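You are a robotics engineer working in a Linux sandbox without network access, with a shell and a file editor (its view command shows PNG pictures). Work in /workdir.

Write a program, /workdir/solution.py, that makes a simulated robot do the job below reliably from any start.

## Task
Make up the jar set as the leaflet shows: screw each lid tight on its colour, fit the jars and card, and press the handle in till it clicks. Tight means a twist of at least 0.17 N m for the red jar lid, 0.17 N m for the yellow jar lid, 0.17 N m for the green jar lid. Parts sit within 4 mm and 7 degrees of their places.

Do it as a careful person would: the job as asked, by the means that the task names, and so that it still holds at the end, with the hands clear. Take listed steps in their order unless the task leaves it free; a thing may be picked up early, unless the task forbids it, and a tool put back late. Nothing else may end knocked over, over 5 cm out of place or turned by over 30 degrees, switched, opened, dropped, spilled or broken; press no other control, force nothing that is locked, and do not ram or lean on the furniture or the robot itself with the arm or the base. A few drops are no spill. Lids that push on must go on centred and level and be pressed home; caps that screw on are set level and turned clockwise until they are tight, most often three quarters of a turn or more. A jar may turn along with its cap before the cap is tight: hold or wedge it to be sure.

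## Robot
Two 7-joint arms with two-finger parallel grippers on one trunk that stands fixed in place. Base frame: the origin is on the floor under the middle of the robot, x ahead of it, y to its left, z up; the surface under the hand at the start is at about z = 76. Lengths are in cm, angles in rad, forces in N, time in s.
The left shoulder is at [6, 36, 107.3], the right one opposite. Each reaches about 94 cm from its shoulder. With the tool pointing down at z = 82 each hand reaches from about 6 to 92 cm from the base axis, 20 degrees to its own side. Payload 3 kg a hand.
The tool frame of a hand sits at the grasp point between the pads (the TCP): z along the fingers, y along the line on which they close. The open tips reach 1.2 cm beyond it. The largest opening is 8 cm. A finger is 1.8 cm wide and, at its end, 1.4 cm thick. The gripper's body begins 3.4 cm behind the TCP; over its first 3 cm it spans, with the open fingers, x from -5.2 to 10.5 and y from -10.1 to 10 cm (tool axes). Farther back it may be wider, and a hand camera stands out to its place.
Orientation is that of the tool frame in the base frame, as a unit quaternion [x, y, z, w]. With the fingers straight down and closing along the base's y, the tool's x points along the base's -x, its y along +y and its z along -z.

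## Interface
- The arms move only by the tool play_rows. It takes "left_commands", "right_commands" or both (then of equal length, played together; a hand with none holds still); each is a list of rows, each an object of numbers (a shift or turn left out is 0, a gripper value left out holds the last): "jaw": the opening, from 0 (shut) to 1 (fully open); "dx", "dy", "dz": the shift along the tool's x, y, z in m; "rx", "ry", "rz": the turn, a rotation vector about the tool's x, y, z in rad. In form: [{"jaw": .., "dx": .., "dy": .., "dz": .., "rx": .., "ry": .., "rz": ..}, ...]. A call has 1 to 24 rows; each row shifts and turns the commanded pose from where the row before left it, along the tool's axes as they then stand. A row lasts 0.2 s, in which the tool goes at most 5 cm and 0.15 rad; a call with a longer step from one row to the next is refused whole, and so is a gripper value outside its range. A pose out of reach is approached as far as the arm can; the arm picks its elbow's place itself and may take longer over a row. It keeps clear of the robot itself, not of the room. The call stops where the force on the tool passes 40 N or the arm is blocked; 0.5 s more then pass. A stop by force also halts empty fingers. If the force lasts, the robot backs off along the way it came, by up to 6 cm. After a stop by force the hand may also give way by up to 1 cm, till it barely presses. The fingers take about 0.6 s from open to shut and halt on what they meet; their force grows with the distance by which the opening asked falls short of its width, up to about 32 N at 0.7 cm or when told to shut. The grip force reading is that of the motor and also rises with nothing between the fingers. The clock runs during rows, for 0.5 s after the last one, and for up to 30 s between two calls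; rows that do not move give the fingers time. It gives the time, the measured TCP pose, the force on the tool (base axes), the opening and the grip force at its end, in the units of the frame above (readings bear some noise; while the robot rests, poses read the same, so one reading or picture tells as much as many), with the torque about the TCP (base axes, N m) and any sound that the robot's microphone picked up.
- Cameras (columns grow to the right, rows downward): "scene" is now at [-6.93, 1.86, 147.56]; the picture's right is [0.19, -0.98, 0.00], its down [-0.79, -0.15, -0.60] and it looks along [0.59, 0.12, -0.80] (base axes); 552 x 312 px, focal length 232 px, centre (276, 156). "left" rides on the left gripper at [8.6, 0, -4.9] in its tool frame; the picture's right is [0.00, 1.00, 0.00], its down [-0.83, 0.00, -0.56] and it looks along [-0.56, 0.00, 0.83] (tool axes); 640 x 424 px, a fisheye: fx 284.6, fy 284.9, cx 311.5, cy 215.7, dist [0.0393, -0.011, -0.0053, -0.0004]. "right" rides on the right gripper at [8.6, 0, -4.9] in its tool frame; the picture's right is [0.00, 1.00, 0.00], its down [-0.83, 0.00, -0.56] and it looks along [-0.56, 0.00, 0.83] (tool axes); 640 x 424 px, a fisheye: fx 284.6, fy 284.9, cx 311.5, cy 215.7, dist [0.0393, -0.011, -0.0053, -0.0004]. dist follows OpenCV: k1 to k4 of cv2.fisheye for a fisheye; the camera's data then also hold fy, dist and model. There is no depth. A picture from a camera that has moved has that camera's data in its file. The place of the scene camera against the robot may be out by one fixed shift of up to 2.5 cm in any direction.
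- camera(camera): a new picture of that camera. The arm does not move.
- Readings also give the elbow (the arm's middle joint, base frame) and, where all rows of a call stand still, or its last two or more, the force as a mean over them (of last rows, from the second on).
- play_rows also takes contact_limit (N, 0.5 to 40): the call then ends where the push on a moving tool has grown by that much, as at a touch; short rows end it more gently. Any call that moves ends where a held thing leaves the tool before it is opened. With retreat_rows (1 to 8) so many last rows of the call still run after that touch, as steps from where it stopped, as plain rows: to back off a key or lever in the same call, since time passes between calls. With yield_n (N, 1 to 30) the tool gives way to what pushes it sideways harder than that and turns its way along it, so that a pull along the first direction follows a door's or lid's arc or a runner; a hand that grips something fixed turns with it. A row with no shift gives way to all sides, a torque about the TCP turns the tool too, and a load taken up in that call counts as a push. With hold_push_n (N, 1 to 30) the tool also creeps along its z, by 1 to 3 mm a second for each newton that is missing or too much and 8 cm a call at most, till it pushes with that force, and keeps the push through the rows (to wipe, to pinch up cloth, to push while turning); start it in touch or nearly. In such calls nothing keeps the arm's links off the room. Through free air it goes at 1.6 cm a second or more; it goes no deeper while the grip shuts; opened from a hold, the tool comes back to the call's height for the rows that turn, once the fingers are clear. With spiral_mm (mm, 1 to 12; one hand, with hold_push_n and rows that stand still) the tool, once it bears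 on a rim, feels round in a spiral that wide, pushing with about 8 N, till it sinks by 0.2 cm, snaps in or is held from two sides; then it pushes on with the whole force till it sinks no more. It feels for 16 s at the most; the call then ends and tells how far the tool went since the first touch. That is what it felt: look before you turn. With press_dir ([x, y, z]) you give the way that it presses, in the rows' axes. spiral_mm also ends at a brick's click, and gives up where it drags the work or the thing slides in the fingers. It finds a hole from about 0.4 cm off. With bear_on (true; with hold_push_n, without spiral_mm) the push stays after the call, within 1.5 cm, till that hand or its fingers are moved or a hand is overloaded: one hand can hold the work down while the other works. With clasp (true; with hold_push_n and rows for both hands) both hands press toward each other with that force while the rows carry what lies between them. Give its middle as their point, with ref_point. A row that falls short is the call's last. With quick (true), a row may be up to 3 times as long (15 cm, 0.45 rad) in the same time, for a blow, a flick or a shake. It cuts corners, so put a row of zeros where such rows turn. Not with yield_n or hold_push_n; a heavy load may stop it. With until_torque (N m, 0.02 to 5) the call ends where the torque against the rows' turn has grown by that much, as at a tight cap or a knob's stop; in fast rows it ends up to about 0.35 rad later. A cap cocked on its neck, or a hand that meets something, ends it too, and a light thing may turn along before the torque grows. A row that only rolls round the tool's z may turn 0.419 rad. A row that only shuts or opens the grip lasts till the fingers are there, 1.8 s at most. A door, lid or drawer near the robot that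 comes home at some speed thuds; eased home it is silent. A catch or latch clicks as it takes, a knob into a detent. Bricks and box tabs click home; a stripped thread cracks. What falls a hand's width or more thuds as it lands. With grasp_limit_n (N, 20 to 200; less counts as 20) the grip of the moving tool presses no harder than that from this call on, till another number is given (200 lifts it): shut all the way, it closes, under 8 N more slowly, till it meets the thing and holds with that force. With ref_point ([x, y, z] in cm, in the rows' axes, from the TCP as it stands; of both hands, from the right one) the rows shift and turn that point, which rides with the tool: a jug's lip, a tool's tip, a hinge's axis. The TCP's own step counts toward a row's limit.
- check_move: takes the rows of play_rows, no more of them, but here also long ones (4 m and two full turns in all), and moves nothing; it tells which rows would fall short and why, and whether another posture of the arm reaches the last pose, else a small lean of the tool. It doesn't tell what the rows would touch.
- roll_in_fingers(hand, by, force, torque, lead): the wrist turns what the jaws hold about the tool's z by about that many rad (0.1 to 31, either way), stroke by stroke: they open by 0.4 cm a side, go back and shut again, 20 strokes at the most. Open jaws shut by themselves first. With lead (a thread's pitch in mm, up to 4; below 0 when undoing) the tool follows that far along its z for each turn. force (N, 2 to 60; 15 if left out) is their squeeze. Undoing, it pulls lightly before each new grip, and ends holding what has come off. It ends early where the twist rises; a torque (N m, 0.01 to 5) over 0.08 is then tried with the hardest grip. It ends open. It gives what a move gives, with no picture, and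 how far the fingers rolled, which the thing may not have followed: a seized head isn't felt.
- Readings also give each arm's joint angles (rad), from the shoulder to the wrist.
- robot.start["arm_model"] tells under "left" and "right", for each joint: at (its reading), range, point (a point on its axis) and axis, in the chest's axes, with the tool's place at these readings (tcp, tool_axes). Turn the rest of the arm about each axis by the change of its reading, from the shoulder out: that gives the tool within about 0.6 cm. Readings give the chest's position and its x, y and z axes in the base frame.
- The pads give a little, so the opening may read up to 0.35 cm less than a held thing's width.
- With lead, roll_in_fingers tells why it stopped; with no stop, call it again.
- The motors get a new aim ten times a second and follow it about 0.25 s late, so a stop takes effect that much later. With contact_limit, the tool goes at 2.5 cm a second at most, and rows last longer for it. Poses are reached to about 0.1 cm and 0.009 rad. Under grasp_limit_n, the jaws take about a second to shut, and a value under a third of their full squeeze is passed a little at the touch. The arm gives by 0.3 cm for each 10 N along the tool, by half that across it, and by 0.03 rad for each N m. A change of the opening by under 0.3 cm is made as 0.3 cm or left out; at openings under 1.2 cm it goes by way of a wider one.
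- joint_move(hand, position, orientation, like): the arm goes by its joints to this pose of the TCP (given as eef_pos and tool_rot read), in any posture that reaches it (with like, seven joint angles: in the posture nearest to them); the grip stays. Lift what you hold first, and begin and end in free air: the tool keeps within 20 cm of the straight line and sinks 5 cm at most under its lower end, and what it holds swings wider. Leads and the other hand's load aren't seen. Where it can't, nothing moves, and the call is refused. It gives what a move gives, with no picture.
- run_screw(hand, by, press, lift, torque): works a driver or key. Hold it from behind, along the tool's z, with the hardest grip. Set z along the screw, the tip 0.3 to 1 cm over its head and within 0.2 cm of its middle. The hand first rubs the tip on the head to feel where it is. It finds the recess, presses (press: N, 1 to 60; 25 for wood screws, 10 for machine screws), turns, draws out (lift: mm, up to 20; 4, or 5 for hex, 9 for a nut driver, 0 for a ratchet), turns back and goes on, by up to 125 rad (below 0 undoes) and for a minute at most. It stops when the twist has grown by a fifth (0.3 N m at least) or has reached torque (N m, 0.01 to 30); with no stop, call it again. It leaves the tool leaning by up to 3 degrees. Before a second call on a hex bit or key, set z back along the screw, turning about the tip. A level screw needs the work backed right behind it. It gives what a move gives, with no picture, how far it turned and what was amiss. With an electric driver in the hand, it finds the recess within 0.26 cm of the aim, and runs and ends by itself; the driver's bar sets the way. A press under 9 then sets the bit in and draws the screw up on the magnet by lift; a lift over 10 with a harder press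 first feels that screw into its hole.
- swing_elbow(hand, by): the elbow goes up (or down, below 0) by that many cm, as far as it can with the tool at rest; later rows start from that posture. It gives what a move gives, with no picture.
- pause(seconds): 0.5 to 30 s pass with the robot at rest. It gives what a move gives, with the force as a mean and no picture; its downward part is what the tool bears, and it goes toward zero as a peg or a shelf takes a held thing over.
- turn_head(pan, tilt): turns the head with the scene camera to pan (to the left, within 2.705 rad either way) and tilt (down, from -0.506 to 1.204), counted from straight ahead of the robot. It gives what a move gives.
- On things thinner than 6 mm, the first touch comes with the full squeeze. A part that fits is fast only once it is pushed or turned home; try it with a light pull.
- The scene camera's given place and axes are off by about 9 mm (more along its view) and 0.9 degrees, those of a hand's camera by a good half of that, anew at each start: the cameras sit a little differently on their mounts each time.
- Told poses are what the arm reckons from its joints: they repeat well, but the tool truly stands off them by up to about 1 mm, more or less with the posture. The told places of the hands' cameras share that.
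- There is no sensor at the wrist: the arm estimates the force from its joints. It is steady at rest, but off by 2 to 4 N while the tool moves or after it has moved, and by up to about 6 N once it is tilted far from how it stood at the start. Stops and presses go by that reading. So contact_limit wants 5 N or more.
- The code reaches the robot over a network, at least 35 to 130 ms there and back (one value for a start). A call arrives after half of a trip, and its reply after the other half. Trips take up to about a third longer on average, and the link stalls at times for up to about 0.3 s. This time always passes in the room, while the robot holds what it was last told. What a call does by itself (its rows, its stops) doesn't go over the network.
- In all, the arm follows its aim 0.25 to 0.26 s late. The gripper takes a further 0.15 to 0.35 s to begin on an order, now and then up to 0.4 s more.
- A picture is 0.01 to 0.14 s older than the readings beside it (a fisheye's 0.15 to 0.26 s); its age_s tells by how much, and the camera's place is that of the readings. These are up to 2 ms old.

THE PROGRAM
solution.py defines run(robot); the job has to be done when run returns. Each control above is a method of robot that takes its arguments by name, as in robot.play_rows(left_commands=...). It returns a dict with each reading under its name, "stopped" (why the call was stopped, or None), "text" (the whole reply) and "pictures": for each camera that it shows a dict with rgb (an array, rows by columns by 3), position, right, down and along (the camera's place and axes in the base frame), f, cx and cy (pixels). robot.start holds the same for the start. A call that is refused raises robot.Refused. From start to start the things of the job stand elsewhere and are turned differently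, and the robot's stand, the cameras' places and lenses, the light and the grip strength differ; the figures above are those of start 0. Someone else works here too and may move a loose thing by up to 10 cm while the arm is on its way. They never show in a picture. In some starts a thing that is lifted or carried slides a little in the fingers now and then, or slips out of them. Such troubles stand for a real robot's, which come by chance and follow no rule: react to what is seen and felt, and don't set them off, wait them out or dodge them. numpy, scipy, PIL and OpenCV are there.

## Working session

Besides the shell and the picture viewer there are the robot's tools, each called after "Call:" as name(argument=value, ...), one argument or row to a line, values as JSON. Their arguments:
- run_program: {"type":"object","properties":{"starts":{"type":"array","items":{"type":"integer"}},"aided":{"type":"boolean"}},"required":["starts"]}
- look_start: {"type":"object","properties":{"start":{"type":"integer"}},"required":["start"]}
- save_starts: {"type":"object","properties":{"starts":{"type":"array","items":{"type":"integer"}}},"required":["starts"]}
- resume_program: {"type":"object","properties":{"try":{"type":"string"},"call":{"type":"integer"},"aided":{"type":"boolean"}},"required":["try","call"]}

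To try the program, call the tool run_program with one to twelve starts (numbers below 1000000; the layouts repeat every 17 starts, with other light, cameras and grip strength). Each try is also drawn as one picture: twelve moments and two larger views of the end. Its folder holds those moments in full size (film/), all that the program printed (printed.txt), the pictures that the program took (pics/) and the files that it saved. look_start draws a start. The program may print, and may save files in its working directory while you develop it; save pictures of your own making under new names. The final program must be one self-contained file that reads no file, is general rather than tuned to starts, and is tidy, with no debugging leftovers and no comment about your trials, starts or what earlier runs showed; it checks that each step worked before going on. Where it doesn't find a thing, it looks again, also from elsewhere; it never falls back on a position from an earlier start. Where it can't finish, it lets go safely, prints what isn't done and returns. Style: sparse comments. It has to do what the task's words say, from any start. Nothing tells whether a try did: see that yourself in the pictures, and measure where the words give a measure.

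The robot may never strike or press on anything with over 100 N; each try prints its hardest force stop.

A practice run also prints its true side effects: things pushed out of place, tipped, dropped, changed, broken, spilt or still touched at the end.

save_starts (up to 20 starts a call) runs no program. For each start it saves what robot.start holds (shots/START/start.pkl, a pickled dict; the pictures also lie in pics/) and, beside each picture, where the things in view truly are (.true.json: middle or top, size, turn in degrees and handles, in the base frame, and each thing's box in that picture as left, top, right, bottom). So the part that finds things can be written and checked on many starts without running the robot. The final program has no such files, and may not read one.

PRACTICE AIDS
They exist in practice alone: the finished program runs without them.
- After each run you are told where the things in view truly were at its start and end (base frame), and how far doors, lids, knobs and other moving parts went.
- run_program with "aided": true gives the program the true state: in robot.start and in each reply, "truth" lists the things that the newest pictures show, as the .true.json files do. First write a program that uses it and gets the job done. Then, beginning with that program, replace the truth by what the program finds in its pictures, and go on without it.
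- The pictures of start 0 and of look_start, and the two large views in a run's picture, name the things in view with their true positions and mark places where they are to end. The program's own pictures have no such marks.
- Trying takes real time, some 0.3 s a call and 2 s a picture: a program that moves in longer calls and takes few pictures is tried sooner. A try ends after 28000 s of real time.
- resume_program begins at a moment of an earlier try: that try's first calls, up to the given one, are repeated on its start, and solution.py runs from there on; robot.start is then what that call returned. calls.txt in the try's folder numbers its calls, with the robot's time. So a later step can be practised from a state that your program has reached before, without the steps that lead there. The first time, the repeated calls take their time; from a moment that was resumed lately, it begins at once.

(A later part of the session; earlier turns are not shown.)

View /workdir/tmp/a.png

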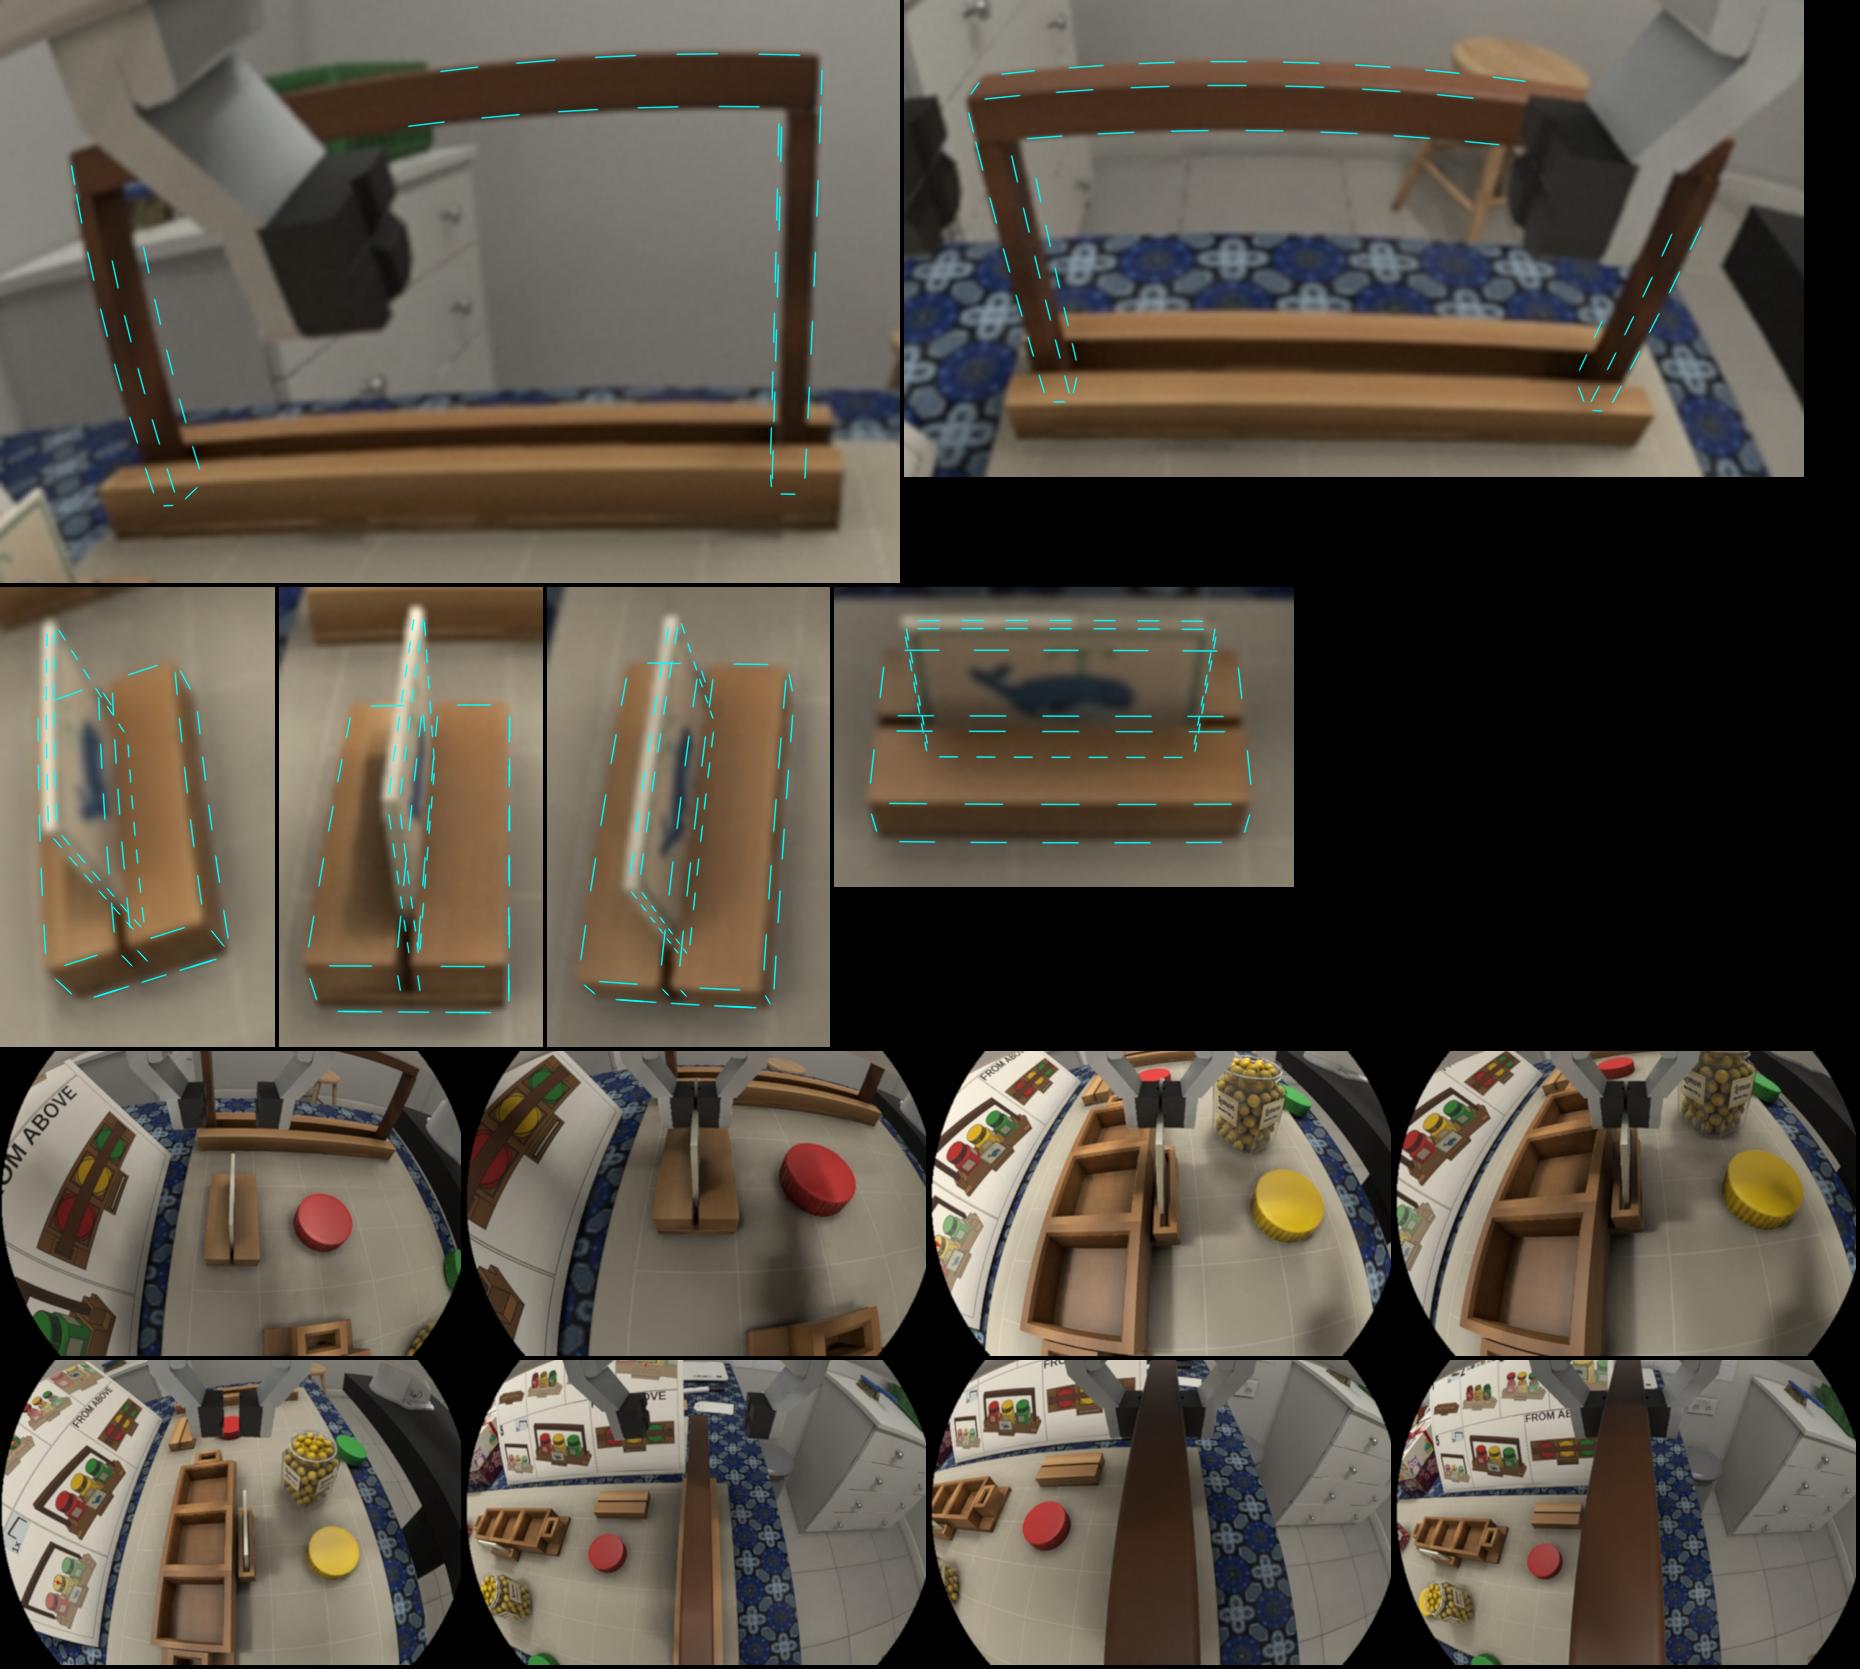

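```bash
cd /workdir; ls; wc -l src/* dev/*; cat src/a_geom.py src/b_shapes.py
```

```text
dev
pics
runs
shots
solution.py
src
start0
tmp
   83 src/a_geom.py
  188 src/b_shapes.py
  362 src/c_vision.py
   73 dev/cal1.py
   39 dev/camlib.py
   22 dev/data.py
   18 dev/ex1.py
   21 dev/ex2.py
   37 dev/ex3.py
   26 dev/ex4.py
   38 dev/ex5.py
   21 dev/ex6.py
   52 dev/exlib.py
   44 dev/gather.py
   15 dev/lay.py
   21 dev/meas.py
   10 dev/meas2.py
    9 dev/meas3.py
   11 dev/mont.py
    9 dev/old.py
   27 dev/rec.py
   20 dev/rect.py
   40 dev/vis.py
 1186 total
"""Make up the jar set: jars into the carrier, lids screwed on, card fitted, handle pressed home.

Lengths are in cm and poses are 4 x 4 matrices in the base frame.
"""
import copy
import itertools
import math

import cv2
import numpy as np
from scipy.spatial.transform import Rotation

TABLE = 76.0
BOARD_TOP = TABLE + 0.9
BOARD_HALF = np.array([14.5, 37.0])
COLOURS = ('red', 'yellow', 'green')


class Trouble(Exception):
    """A step did not work out."""


# ---------------------------------------------------------------- poses

def shift(x=0.0, y=0.0, z=0.0):
    pose = np.eye(4)
    pose[:3, 3] = x, y, z
    return pose


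def motion(v):
    """Poses from rows of (shift, rotation vector)."""
    v = np.asarray(v, float)
    pose = np.zeros(v.shape[:-1] + (4, 4))
    pose[..., :3, :3] = Rotation.from_rotvec(v[..., 3:].reshape(-1, 3)).as_matrix().reshape(v.shape[:-1] + (3, 3))
    pose[..., :3, 3] = v[..., :3]
    pose[..., 3, 3] = 1
    return pose


def spin(axis, degrees):
    v = np.zeros(6)
    v[3 + 'xyz'.index(axis)] = math.radians(degrees)
    return motion(v)


def rotvec(pose):
    return Rotation.from_matrix(pose[..., :3, :3]).as_rotvec()


def inv(pose):
    return np.linalg.inv(pose)


def turned(pose, vectors):
    return np.asarray(vectors, float) @ np.swapaxes(pose[..., :3, :3], -1, -2)


def moved(pose, points):
    return turned(pose, points) + (pose[..., None, :3, 3] if pose.ndim > 2 else pose[:3, 3])


def yaw_of(pose):
    return np.degrees(np.arctan2(pose[..., 1, 0] - pose[..., 0, 1], pose[..., 0, 0] + pose[..., 1, 1]))


def tilt_of(pose):
    return np.degrees(np.arccos(np.clip(pose[..., 2, 2], -1, 1)))


def wrap(degrees, period=360.0):
    return (degrees + period / 2) % period - period / 2


def flat(x, y, z, yaw=0.0):
    return shift(x, y, z) @ spin('z', yaw)


def apart(a, b):
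    return np.linalg.norm(a[..., :3, 3] - b[..., :3, 3], axis=-1)


DOWN = spin('y', 180)


# ---------------------------------------------------------------- shapes

class Solid:
    """A union of boxes."""

    def __init__(self, frames=(), halves=()):
        self.frames = np.reshape(frames, (-1, 4, 4))
        self.halves = np.reshape(halves, (-1, 3))

    def at(self, pose):
        return Solid(pose @ self.frames, self.halves)

    def __add__(self, other):
        return Solid(np.concatenate([self.frames, other.frames]), np.concatenate([self.halves, other.halves]))

    def holds(self, points):
        return (np.abs(moved(inv(self.frames), points)) < self.halves[:, None]).all(-1).any(0)

    def hides(self, eye, points, grow=-0.04):
        back = inv(self.frames)
        start = moved(back, eye[None])
        way = moved(back, points) - start
        way[np.abs(way) < 1e-9] = 1e-9
        middle, span = -start / way, (self.halves[:, None] + grow) / np.abs(way)
        enter, leave = (middle - span).max(-1), (middle + span).min(-1)
        return ((enter < leave) & (enter < 1) & (leave > 0)).any(0)

    def gap(self, poses, other):
        """Clearance to the other solid, for this one at each of the poses."""
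        poses = np.reshape(poses, (-1, 4, 4))
        if not len(other.halves) or not len(self.halves):
            return np.full(len(poses), np.inf)
        rel = inv(poses[:, None] @ self.frames)[:, :, None] @ other.frames
        rot, way = rel[..., :3, :3], rel[..., :3, 3]
        size = np.abs(rot)
        mine = np.abs(way) - self.halves[:, None] - np.einsum('nabij,bj->nabi', size, other.halves)
        theirs = (np.abs(np.einsum('nabij,nabi->nabj', rot, way)) - other.halves
                  - np.einsum('nabij,ai->nabj', size, self.halves))
        return np.maximum(mine.max(-1), theirs.max(-1)).min((1, 2))


def boxes(*extents):
    ends = np.reshape(extents, (-1, 3, 2))
    return Solid([shift(*middle) for middle in ends.mean(-1)], np.abs(ends[..., 1] - ends[..., 0]) / 2)


def walls(x, y, outer, inner, top):
    (a, b), (c, d) = np.divide(outer, 2), np.divide(inner, 2)
    return boxes((x - a, x + a, y - b, y - d, 0, top), (x - a, x + a, y + d, y + b, 0, top),
                 (x - a, x - c, y - b, y + b, 0, top), (x + c, x + a, y - b, y + b, 0, top))


def pieces(a, b, length):
    points = np.linspace(a, b, max(1, round(math.dist(a, b) / length)) + 1)
    return list(zip(points[:-1], points[1:]))


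def box_edges(solid, length):
    """The creases of a union of axis-aligned boxes, cut into short pieces."""
    found = {}
    for pose, half in zip(solid.frames, solid.halves):
        for axis in range(3):
            along, u, v = np.roll(np.eye(3), -axis, 0)
            around = np.array([u + v, u - v, v - u, -u - v])
            for corner in around * half + pose[:3, 3]:
                line = corner + np.arange(0.05 - half[axis], half[axis], 0.1)[:, None] * along
                crease = sum(solid.holds(line + 0.02 * way) for way in around) % 2
                for start, end in np.flatnonzero(np.diff(crease, prepend=0, append=0)).reshape(-1, 2):
                    if end - start > 6:
                        found.update({tuple(np.round(a + b, 1)): (a, b) for a, b in pieces(line[start], line[end - 1], length)})
    return np.array(list(found.values()))


def ring(radius, z, count):
    angle = np.linspace(0, 2 * np.pi, count + 1)
    return np.stack([radius * np.cos(angle), radius * np.sin(angle), np.full_like(angle, z)], 1)


def grid(xs, ys, zs):
    return np.array(list(itertools.product(xs, ys, zs)), float)


class Shape:
    """A kind of thing: its bulk, the edges to fit and the colours to look for.

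    Each probe is (points, colour, weight, facing). An edge with a facing is only seen from that
    side; labelled edges run anticlockwise round a pale patch.
    """

    def __init__(self, bulk, edges, probes=(), solid=Solid(), facing=None, labelled=False):
        self.bulk, self.edges, self.probes, self.solid, self.labelled = bulk, edges, probes, solid, labelled
        self.facing = np.zeros((len(edges), 3)) if facing is None else np.array(facing)
        self.middle = bulk.frames[0, :3, 3]


PITCH, FLOOR, WALL_TOP = 6.55, 0.8, 3.0
SLOT_Y, SOCKET_X = -4.43, 11.0
JAR_HALF, JAR_HEIGHT = 2.55, 7.3
LID_RADIUS, LID_HEIGHT = 2.5, 1.6
CARD_HEIGHT, HANDLE_HEIGHT = 4.6, 12.8


def carrier_shape():
    solid = boxes((-12.2, 12.2, -3.275, 3.275, 0, FLOOR)) + walls(0, SLOT_Y, (7.15, 1.35), (6.45, 0.55), 2.0)
    for x in (-PITCH, 0, PITCH):
        solid += walls(x, 0, (6.55, 6.55), (5.46, 5.46), WALL_TOP)
    for x in (-SOCKET_X, SOCKET_X):
        solid += walls(x, 0, (2.15, 3.2), (1.3, 2.15), WALL_TOP)
    body = np.vstack([grid(np.linspace(-9.4, 9.4, 7), (-2.9, 2.9), (2.6,)),
                      grid((-11.8, 11.8), (-2.8, 0, 2.8), (0.4,)), grid((-11.7, 11.7), (-1.2, 1.2), (2.6,))])
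    slot = grid((-3, -1, 1, 3), (-4.7,), (1.6,))
    beside = np.vstack([slot * (1, -1, 1), grid((-8, -5.5, 5.5, 8), (-5, 5), (1.6,)), grid((-13.5, 13.5), (-2, 2), (1,))])
    bulk = boxes((-9.83, 9.83, -3.28, 3.28, 0, WALL_TOP), (-12.2, 12.2, -3.28, 3.28, 0, FLOOR),
                 (-12.1, 12.1, -1.6, 1.6, 0, WALL_TOP), (-3.6, 3.6, -5.1, 0, 0, 2.0))
    return Shape(bulk, box_edges(solid, 2.2), [(body, 'wood', 0.8, None), (slot, 'wood', 0.2, None),
                                               (beside, 'wood', -0.3, None)], solid)


def jar_shape(colour):
    outline = np.array([(-1.37, 2.78), (1.37, 2.78), (1.37, 5.05), (-1.37, 5.05), (-1.37, 2.78)])
    outline = np.insert(outline, 1, -JAR_HALF, 1)
    label = np.array([piece for a, b in zip(outline, outline[1:]) for piece in pieces(a, b, 0.8)])
    sweets = np.vstack([grid((-1.6, 1.6), (-1.6, 1.6), (1.2, 2.0, 5.2)), ring(1.2, 6.3, 8)[1:]])
    edges, facing, probes = [], [], [(sweets, colour, 0.6, None)]
    for quarter in range(4):
        side = spin('z', 90 * quarter)
        edges.append(moved(side, label))
        facing += [-side[:3, 1]] * len(label)
        paper = grid((-1, 0, 1), (-JAR_HALF,), (3.1, 3.9, 4.7))
        border = np.vstack([grid((-1, 0, 1), (-JAR_HALF,), (2.4, 5.4)), grid((-1.7, 1.7), (-JAR_HALF,), (3.3, 4.5))])
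        probes += [(moved(side, paper), 'pale', 0.6, -side[:3, 1]), (moved(side, border), 'pale', -0.5, -side[:3, 1])]
    bulk = boxes((-JAR_HALF, JAR_HALF, -JAR_HALF, JAR_HALF, 0, JAR_HEIGHT))
    return Shape(bulk, np.concatenate(edges), probes, facing=facing, labelled=True)


def lid_shape(colour):
    edges, facing = [], []
    for z, up in ((LID_HEIGHT, 1), (0, -1)):
        rim = ring(LID_RADIUS, z, 24)
        edges += list(zip(rim, rim[1:]))
        facing += [(0, 0, 0) if up > 0 else ((a + b) * (1, 1, 0) / 5) for a, b in zip(rim, rim[1:])]
    body = np.vstack([ring(2.2, 1.35, 12)[1:], ring(2.2, 0.3, 8)[1:], ring(0.8, 0.8, 3)[1:]])
    beside = np.vstack([ring(3.2, 1.6, 12)[1:], ring(1.5, 5.5, 6)[1:]])
    return Shape(boxes((-LID_RADIUS, LID_RADIUS, -LID_RADIUS, LID_RADIUS, 0, LID_HEIGHT)), np.array(edges),
                 [(body, colour, 1.0, None), (beside, colour, -0.6, None)], facing=facing)


def plain_shape(solid, length, probes=()):
    return Shape(solid, box_edges(solid, length), probes, solid)


BOARD = plain_shape(boxes((-14.5, 14.5, -37, 37, -0.9, 0)), 3.0)
CARD = plain_shape(boxes((-3, 3, -0.1, 0.1, 0, CARD_HEIGHT)), 0.8)
BLOCK = plain_shape(boxes((-4, 4, -2, -0.2, 0, 1.7), (-4, 4, 0.2, 2, 0, 1.7), (-4, 4, -2, 2, 0, 0.5)), 1.5,
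                    [(grid((-3.6, -1.2, 1.2, 3.6), (-1.6, 1.6), (0.3, 1.4)), 'wood', 1.0, None),
                     (np.vstack([grid((-5, 5), (-1, 1), (1.7,)), grid((-2, 2), (-3, 3), (1.7,))]), 'wood', -0.5, None)])
HANDLE = plain_shape(boxes((-11.5, 11.5, -0.9, 0.9, 11.4, HANDLE_HEIGHT), (-11.5, -10.5, -0.9, 0.9, 0, 12),
                           (10.5, 11.5, -0.9, 0.9, 0, 12)), 2.0,
                     [(np.vstack([grid(np.linspace(-11, 11, 9), (-0.5, 0.5), (12.1,)),
                                  grid((-11, 11), (-0.5, 0.5), (3, 6, 9))]), 'wood', 1.0, None)])
HOLDER = boxes((-12.5, 12.5, -2.5, 2.5, 0, 2.1))
CARRIER = carrier_shape()
JARS = {colour: jar_shape(colour) for colour in COLOURS}
LIDS = {colour: lid_shape(colour) for colour in COLOURS}

PALM = boxes((-2.2, 2.2, -10.3, 10.3, -12, -3.4), (-3.2, 3.2, -4, 4, -12, -7), (-5.3, 0, -1.7, 1.7, -8.5, -4.2),
             (-4.6, 4.6, -9.5, 4.6, -28, -11))
CAMERA = boxes((7, 10.9, -1.3, 1.3, -8.6, -4.6), (2, 8, -0.6, 0.6, -10, -6.6))


def fingers(width):
    parts = [(0.9, 0, 1.4, -0.6, 1.2), (1.0, 0.4, 1.95, -1.4, -0.6), (1.1, 0.8, 2.6, -3.4, -1.4)]
    return boxes(*[(-x, x, side * (width / 2 + a), side * (width / 2 + b), top, tip)
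                   for x, a, b, top, tip in parts for side in (-1, 1)])


def pads(width, c=(0.92, 0.83, 0.83, -0.67)):
    """The outline of the dark finger pads, as the hand's camera sees it."""
    outline = np.array([((0.9, 0.15, c[1]), (0.9, 0.85, c[1])), ((0.9, c[0], 0.8), (0.9, c[0], 0.15)),
                        ((0.9, c[0], 0.15), (0.9, c[0], -0.5)), ((0.8, c[2], c[3]), (-0.8, c[2], c[3])),
                        ((-0.9, 0.75, c[3]), (-0.9, 0.15, c[3]))]) + (0, width / 2, 0)
    dark = np.vstack([grid((0.9,), (0.1, 0.45, 0.8), (-0.5, 0.1, 0.7)), grid((-0.7, 0.1), (0.1, 0.6), (-0.65,))])
    metal = np.vstack([grid((0.9,), (1.15,), (-0.5, -0.1, 0.3, 0.7)), grid((-0.6, 0.3), (1.2,), (-1.1,)), [(0.9, 1.6, -1.2)]])
    probes = [((points + (0, width / 2, 0)) * (1, side, 1), 'pale', weight, None)
              for points, weight in ((dark, -1), (metal, 1)) for side in (-1, 1)]
    return Shape(fingers(width), np.concatenate([outline, outline[:, ::-1] * (1, -1, 1)]), probes, labelled=True)
```

```bash
cd /workdir; cat src/c_vision.py
```

```text
# ---------------------------------------------------------------- vision

HUES = {'red': (-28, 7), 'wood': (12, 34), 'yellow': (39, 80), 'green': (105, 172)}
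PLANAR, STANDING, FREE = (1, 1, 0, 0, 0, 1), (1, 1, 0.3, 0, 0, 1), (1, 1, 1, 1, 1, 1)
RANDOM = np.random.default_rng(0)


def ramp(value, low, high):
    return np.clip((value - low) / (high - low), 0, 1)


def sample(image, uv):
    table = uv.reshape(-1, 2).astype(np.float32)
    padded = np.zeros((-(-len(table) // 1024) * 1024, 2), np.float32)
    padded[:len(table)] = table
    values = cv2.remap(image, padded.reshape(-1, 1024, 2), None, cv2.INTER_LINEAR, borderMode=cv2.BORDER_REPLICATE)
    return values.reshape(len(padded), -1)[:len(table)].reshape(uv.shape[:-1] + image.shape[2:])


class View:
    """A picture, the place of its camera and the parts of the hand that stand in its way."""

    def __init__(self, picture, seat=np.eye(4), tool=None, width=0.0, load=Solid()):
        self.rgb = cv2.GaussianBlur(picture['rgb'].astype(np.float32), (0, 0), 0.7)
        self.told = shift(*picture['position'])
        self.told[:3, :3] = Rotation.from_matrix(np.stack([picture[k] for k in ('right', 'down', 'along')], 1)).as_matrix()
        self.pose, self.tool, self.width = self.told @ seat, tool, width
        self.focal = np.array([picture['f'], picture.get('fy', picture['f'])])
        self.centre = np.array([picture['cx'], picture['cy']])
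        self.dist = picture.get('dist')
        self.maps = {}
        self.clear = self.clear_pixels(Solid() if tool is None else (PALM + fingers(width) + load).at(tool))

    @property
    def eye(self):
        return self.pose[:3, 3]

    def radius(self, angle):
        if self.dist is None:
            return np.tan(np.minimum(angle, 1.5))
        return angle * (1 + np.minimum(angle, 1.3) ** 2 * np.polyval(self.dist[::-1], np.minimum(angle, 1.3) ** 2))

    def project(self, points, pose=None):
        local = moved(inv(self.pose if pose is None else pose), points)
        off = np.hypot(local[..., 0], local[..., 1]) + 1e-9
        return local[..., :2] * (self.radius(np.arctan2(off, local[..., 2])) / off)[..., None] * self.focal + self.centre

    def clear_pixels(self, hand):
        height, width = self.rgb.shape[:2]
        flat_uv = (np.stack(np.meshgrid(np.arange(2, width, 4), np.arange(2, height, 4)), -1) - self.centre) / self.focal
        off = np.linalg.norm(flat_uv, axis=-1) + 1e-9
        angles = np.linspace(0, 1.3, 200)
        angle = np.interp(off, self.radius(angles), angles)
        rays = np.dstack([flat_uv * (np.sin(angle) / off)[..., None], np.cos(angle)])
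        blind = hand.hides(self.eye, moved(self.pose, 30 * rays.reshape(-1, 3)), 0.08).reshape(off.shape)
        if self.dist is not None:
            blind |= off * self.focal[0] > 0.475 * width
        clear = cv2.resize(np.float32(~blind), (width, height), interpolation=cv2.INTER_NEAREST)
        clear[:3] = clear[-3:] = clear[:, :3] = clear[:, -3:] = 0
        return clear

    def riding(self, other):
        """This picture as if taken from the other's place, with nothing masked: for what rides on the hand."""
        view = copy.copy(self)
        view.pose, view.clear, view.maps = other.pose, np.ones_like(self.clear), {}
        return view

    def balance(self, board):
        """Take the board for white."""
        uv = self.project(moved(board, grid(np.linspace(-13, 13, 27), np.linspace(-35, 35, 50), (0,))))
        pixels = sample(self.rgb, uv)[sample(self.clear, uv) > 0.99]
        if len(pixels) < 40:
            pixels = self.rgb[self.clear > 0][::50]
        pixels = pixels[(pixels.min(1) > 0.6 * pixels.max(1)) & (pixels.max(1) >= np.percentile(pixels.max(1), 25))]
        self.rgb *= 150 / (np.median(pixels, 0) if len(pixels) else self.rgb.mean((0, 1)))
        return self

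    def colour(self, name):
        if name not in self.maps:
            hue, saturation, value = cv2.split(cv2.cvtColor(self.rgb / 150, cv2.COLOR_RGB2HSV))
            if name == 'pale':
                found = ramp(self.rgb.min(-1), 45, 110)
            else:
                low, high = HUES[name]
                found = ramp(-np.abs(wrap(hue - (low + high) / 2)), (low - high) / 2 - 3, (low - high) / 2 + 2)
                found *= ramp(saturation, 0.12, 0.26) * ramp(value, 0.08, 0.2)
            self.maps[name] = found.astype(np.float32) * self.clear
        return self.maps[name]


def likeness(shape, poses, views):
    """How well the colours in the views agree with the shape at each of the poses."""
    total = np.zeros(len(poses))
    sided = {}
    for points, colour, weight, facing in shape.probes:
        hits, seen = np.zeros(len(poses)), np.zeros(len(poses))
        placed = moved(poses, points)
        for view in views:
            uv = view.project(placed)
            count = 1.0
            if facing is not None:
                way = view.eye - placed.mean(1)
                count = ramp(np.sum(turned(poses, facing[None])[:, 0] * way, 1) / np.linalg.norm(way, axis=1), 0.2, 0.6)
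            hits += count * sample(view.colour(colour), uv).mean(1)
            seen += count * sample(view.clear, uv).mean(1)
        if facing is None:
            total += weight * hits / (seen + 0.1)
        else:
            sided[weight] = sided.get(weight, 0) + np.array([hits, seen])
    return total + sum(weight * hits / (seen + 0.1) for weight, (hits, seen) in sided.items())


def about(pose, middle, steps):
    """The pose, shifted and turned about the given point of it by each of the steps."""
    pivot = shift(*moved(pose, middle))
    return pivot @ motion(steps) @ inv(pivot) @ pose


def climb(score, spread, count=200, rounds=4):
    """A random search, narrowed round by round; gives the best step and its score."""
    best, spread = np.zeros(len(spread)), np.array(spread, float)
    for _ in range(rounds):
        steps = best + spread * RANDOM.standard_normal((count, len(spread)))
        steps[0] = best
        scores = score(steps)
        order = np.argsort(-scores)[:count // 12]
        best, spread = steps[order[0]], 0.7 * steps[order].std(0) + 0.15 * spread
    return best, scores.max()


class Edges:
    """The contrast across the edges of a shape in one view, within reach cm of where they should lie."""

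    STEPS = np.linspace(-1, 1, 41)

    def __init__(self, shape, pose, view, reach, others):
        ends = moved(pose, shape.edges)
        points = ends[:, :1] + np.linspace(0.1, 0.9, 7)[:, None] * (ends[:, 1:] - ends[:, :1])
        uv = view.project(points)
        way = view.eye - points[:, 3]
        distance = np.linalg.norm(way, axis=1)
        along = uv[:, -1] - uv[:, 0]
        length = np.linalg.norm(along, axis=1)
        facing = np.sum(turned(pose, shape.facing) * way, 1) / distance
        keep = (length > 2) & (sample(view.clear, uv).min(1) > 0.99) & ((facing > 0.25) | ~shape.facing.any(1))
        for solid, grow in ((shape.solid.at(pose), -0.04), (others, 0.1)):
            keep[keep] = ~solid.hides(view.eye, points[keep, ::3].reshape(-1, 3), grow).reshape(-1, 3).any(1)
        self.view, self.index, self.count = view, np.flatnonzero(keep), int(keep.sum())
        self.points, self.uv = points[keep, 3], uv[keep, 3]
        self.normal = along[keep][:, ::-1] * (1, -1) / length[keep, None]
        self.scale = view.focal[0] / distance[keep]
        self.span = np.maximum(reach * self.scale, 2.5)
        self.contrast = np.zeros((self.count, len(self.STEPS)))
        if self.count:
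            across = self.normal[:, None, None]
            lines = uv[keep, None] + (self.span[:, None] * self.STEPS)[..., None, None] * across
            slope = (sample(view.rgb, lines + 0.6 * across) - sample(view.rgb, lines - 0.6 * across)).mean(2)
            if shape.labelled:
                self.contrast = np.maximum(slope @ (0.2, 0.3, 0.9), 0)
            else:
                self.contrast = np.linalg.norm(slope, axis=-1)
        self.weight = np.minimum(np.sqrt(length[keep] / 12), 1)

    def offsets(self, uv):
        return np.sum((uv - self.uv) * self.normal, -1)


def agree(edges, slopes, spread, pull=None, search=True):
    """The step that lays most edges on contrast, and how near each edge then comes to it.

    slopes gives each edge's shift in pixels for one spread of each unknown; pull is the way back
    to where the unknowns were expected, in the same units.
    """
    contrast, span, scale, weight = (np.concatenate([getattr(e, k) for e in edges])
                                     for k in ('contrast', 'span', 'scale', 'weight'))
    rows, last = np.arange(len(span)), len(Edges.STEPS) - 1
    pull = np.zeros(slopes.shape[1]) if pull is None else pull
    votes = contrast / (contrast.max(1, keepdims=True) + 6)
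    step = np.zeros(slopes.shape[1])
    if search:
        smooth = cv2.GaussianBlur(votes ** 2, (7, 1), 1.2) * weight[:, None]
        smooth[:, [0, last]] = smooth.mean(1, keepdims=True)

        def score(steps):
            column = np.clip(np.rint((steps @ slopes.T / span + 1) * last / 2), 0, last).astype(int)
            return smooth[rows, column].sum(1) - 0.15 * np.sum((steps - pull) ** 2, 1)
        step, _ = climb(score, spread, 1200, 6)
    before, here, after = contrast[:, :-2], contrast[:, 1:-1], contrast[:, 2:]
    peaks = (here >= before) & (here > after) & (here > 2.5)
    fine = 0.5 * (before - after) / np.minimum(before - 2 * here + after, -1e-6)
    places = (Edges.STEPS[1:-1] + np.clip(fine, -0.5, 0.5) * 2 / last) * span[:, None]
    noise = 0.35 + 0.02 * scale
    for window in (3.0, 2.0, 1.5, 1.5, 1.2, 1.2):
        miss = (places - (slopes @ step)[:, None]) / noise[:, None]
        claim = peaks * votes[:, 1:-1] * np.exp(-0.5 * (miss / window) ** 2)
        pick = claim.argmax(1)
        trust = claim[rows, pick] * weight / noise ** 2
        normal = slopes.T @ (slopes * trust[:, None]) + np.eye(len(step))
        step = np.linalg.solve(normal, slopes.T @ (trust * places[rows, pick]) + pull)
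    return step, (claim[rows, pick] > 0.12) & (np.abs(miss[rows, pick]) < 1.5), normal


class Fit:
    """Where a thing was seen, and the share of its visible edges that bore this out."""

    def __init__(self, pose, share=0.0, count=0, slack=np.inf):
        self.pose, self.share, self.count, self.slack, self.looks = pose, share, count, slack, 0.0

    def sure(self):
        return self.share > 0.55 and self.count >= 8


def fit(shape, pose, views, free=PLANAR, reach=0.6, turn=6.0, others=Solid(), axes=np.eye(4)):
    """Move the pose, along and about the free ones of the axes, until its edges lie on the pictures'."""
    units = np.diag(np.multiply(free, [reach] * 3 + [math.radians(turn)] * 3))[np.nonzero(free)]
    units = turned(axes, units.reshape(-1, 3)).reshape(-1, 6)
    gone = np.zeros(len(units))
    for narrow in (1.0, 0.4, 0.2):
        edges = [Edges(shape, pose, view, 1.6 * reach * narrow + 0.1, others) for view in views]
        if sum(e.count for e in edges) < 6:
            return Fit(pose)
        nudges = about(pose, shape.middle, 0.01 * units) @ inv(pose)
        slopes = np.concatenate([100 * e.offsets(e.view.project(moved(nudges, e.points))).T for e in edges])
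        step, good, normal = agree(edges, slopes, np.full(len(units), 0.6 * narrow), -gone, narrow > 0.3)
        pose = about(pose, shape.middle, step @ units)
        gone += step
    slack = np.sqrt(np.diag(units.T @ np.linalg.inv(normal) @ units)[:3].sum())
    return Fit(pose, good.mean(), int(good.sum()), slack)


def ground(board, points):
    """The height of what a small thing rests on at these places."""
    beyond = (np.abs(moved(inv(board), points)[..., :2]) - BOARD_HALF).max(-1)
    return BOARD_TOP - 0.9 * ramp(beyond, 0, 4)


def settle(shape, pose, views, board, others=Solid(), reach=0.6, turn=8.0):
    """Fit a thing that stands somewhere: level on the board or the cloth if it nearly is, else as it leans."""
    seen = fit(shape, pose, views, FREE, reach, turn, others)
    up = seen.pose[2, :3]
    axis = np.eye(3)[np.abs(up).argmax()] * np.sign(up[np.abs(up).argmax()])
    lean = np.cross(seen.pose[:3, :3] @ axis, (0, 0, 1))
    if np.linalg.norm(lean) > 0.1:
        return seen
    level = about(seen.pose, shape.middle, np.append(np.zeros(3), lean))
    foot = moved(level, shape.middle)[2] - np.abs(axis) @ shape.bulk.halves[0]
    floor = min((TABLE, BOARD_TOP), key=lambda z: abs(z - foot))
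    if abs(floor - foot) > 0.45:
        return seen
    resting = fit(shape, shift(z=floor - foot) @ level, views, STANDING, 0.25, 3, others)
    return resting if resting.count >= 0.85 * seen.count else seen


def find(shape, views, board, spots, attitudes, others=Solid()):
    """The best match for the shape, resting in one of the attitudes near one of the spots, or None."""
    spots = np.column_stack([spots[:, :2], ground(board, spots)])
    points, colour = shape.probes[0][:2]
    core = spots + (0, 0, np.median(moved(attitudes[0], points)[:, 2]))
    uvs = [view.project(core) for view in views]
    votes = sum(sample(view.colour(colour), uv) for view, uv in zip(views, uvs))
    votes /= sum(sample(view.clear, uv) for view, uv in zip(views, uvs)) + 0.3
    spots = spots[np.argsort(-votes)[:min(np.sum(votes > 0.25), 9000 // len(attitudes), 400)]]
    poses = (motion(np.hstack([spots, np.zeros_like(spots)]))[:, None] @ attitudes).reshape(-1, 4, 4)
    if not len(poses):
        return None
    scores, best = likeness(shape, poses, views), None
    for _ in range(4):
        pose = poses[scores.argmax()]
        if scores.max() < 0.2 or best and scores.max() < 0.6 * best.looks:
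            break
        turn = np.abs(rotvec(inv(pose) @ poses)).max(1)
        scores[(apart(poses, pose) < 3) & (turn < 0.5)] = 0
        step, _ = climb(lambda steps: likeness(shape, about(pose, shape.middle, steps), views)
                        - 0.3 * np.sum(steps[:, 3:5] ** 2, 1), (0.5, 0.5, 0.15, 0.06, 0.06, 0.08))
        seen = settle(shape, about(pose, shape.middle, step), views, board, others)
        seen.looks = likeness(shape, seen.pose[None], views)[0]
        if seen.sure() and seen.looks > 0.35 and (not best or seen.looks * seen.share > best.looks * best.share):
            best = seen
    return best


def attitudes(period, step, pose=np.eye(4)):
    return np.array([spin('z', yaw) @ pose for yaw in np.arange(0, period, step)])


def rough_board(views):
    """The board is the patch that lacks the blue of the cloth round it."""
    inside = grid(np.linspace(-13, 13, 6), np.linspace(-35, 35, 12), (0,))
    outside = np.vstack([grid(np.linspace(-13, 13, 9), (-39, 39), (-0.9,)), grid((-16.5,), np.linspace(-35, 35, 18), (-0.9,)),
                         grid((15.7,), np.linspace(-35, 35, 8), (-0.9,))])
    blues = [cv2.GaussianBlur((v.rgb[..., 2] - v.rgb[..., 0]) / (v.rgb.sum(-1) + 30), (0, 0), 1.5) for v in views]

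    def score(poses):
        total = 0
        for points, sign in ((outside, 1), (inside, -1)):
            uvs = [view.project(moved(poses, points)) for view in views]
            seen = [sample(view.clear, uv) for view, uv in zip(views, uvs)]
            blue = sum(s * np.clip(sample(b, uv), -0.1, 0.2) for s, b, uv in zip(seen, blues, uvs))
            total += sign * (blue / (sum(seen) + 0.1)).mean(1)
        return total
    places = grid(np.arange(35, 95, 1.5), np.arange(-35, 50, 1.5), (BOARD_TOP,))
    poses = motion(np.hstack([places, np.zeros_like(places)]))
    pose = poses[score(poses).argmax()]
    step, _ = climb(lambda steps: score(about(pose, np.zeros(3), steps)), (1, 1, 0, 0, 0, 0.04))
    return about(pose, np.zeros(3), step)


def seat_by_pads(views):
    """A first guess at the camera's seat on its mount, from where the finger pads appear."""
    first = views[0]
    shape, riding = pads(first.width), [view.riding(first) for view in views]
    held = inv(first.pose) @ first.tool
    step, _ = climb(lambda steps: likeness(shape, first.pose @ motion(steps) @ held, riding), (0.5, 0.5, 1.2, 0, 0, 0), 1500, 5)
    seen = fit(shape, first.pose @ motion(step) @ held, riding, (1, 1, 1, 0, 0, 0), 0.25)
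    seat = inv(first.told) @ first.tool @ inv(seen.pose) @ first.pose
    for view in views:
        view.pose = view.told @ seat
    return seen.share


def calibrate(groups, things):
    """Refine the seat of each group's camera on the finger pads and on things, which are (shape, pose) pairs.

    Each view may be a little off on its own, as the arm's reckoning is.
    """
    seat_units = np.array([0.35, 0.35, 0.7, 0.007, 0.007, 0.007])
    sway_units = np.array([0.05] * 3 + [0.0012] * 3)
    place_units = np.array([1.0, 1.0, 0.03, 0.001, 0.001, 0.03])
    views = [(g, view) for g, group in enumerate(groups) for view in group]
    guess = np.zeros((len(groups) + len(views) + len(things), 6))
    seats, sways, places = np.split(guess, [len(groups), len(groups) + len(views)])
    for g, view in views:
        seat = inv(view.told) @ view.pose
        seats[g] = np.append(seat[:3, 3], rotvec(seat)) / seat_units
    for reach in (0.9, 0.5, 0.3, 0.2):
        placed = [(shape, about(pose, shape.middle, place * place_units)) for (shape, pose), place in zip(things, places)]
        edges, slopes = [], []
        for v, (g, view) in enumerate(views):
            view.pose = view.told @ motion(seats[g] * seat_units)
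            seen = [Edges(pads(view.width), view.tool, view.riding(view), 0.15, Solid())]
            seen[0].weight *= 4
            view.pose = view.pose @ motion(sways[v] * sway_units)
            for shape, pose in placed:
                others = sum((s.bulk.at(p) for s, p in placed if s not in (shape, BOARD)), Solid())
                seen.append(Edges(shape, pose, view, reach, others))
            for t, e in enumerate(seen, -1):
                slope = np.zeros((e.count,) + guess.shape)
                slope[:, g] = 100 * e.offsets(view.project(e.points, e.view.pose @ motion(0.01 * np.diag(seat_units)))).T
                if t >= 0:
                    shape, pose = placed[t]
                    nudges = about(pose, shape.middle, 0.01 * np.diag(place_units)) @ inv(pose)
                    slope[:, len(groups) + v] = slope[:, g] * sway_units / seat_units
                    slope[:, t - len(things)] = 100 * e.offsets(view.project(moved(nudges, e.points))).T
                slopes.append(slope.reshape(e.count, guess.size))
            edges += seen
        step, good, _ = agree(edges, np.concatenate(slopes), None, -guess.ravel(), False)
        guess += step.reshape(-1, 6)
    for g, view in views:
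        view.pose = view.told @ motion(seats[g] * seat_units)
    return motion(seats * seat_units), good.mean()
```

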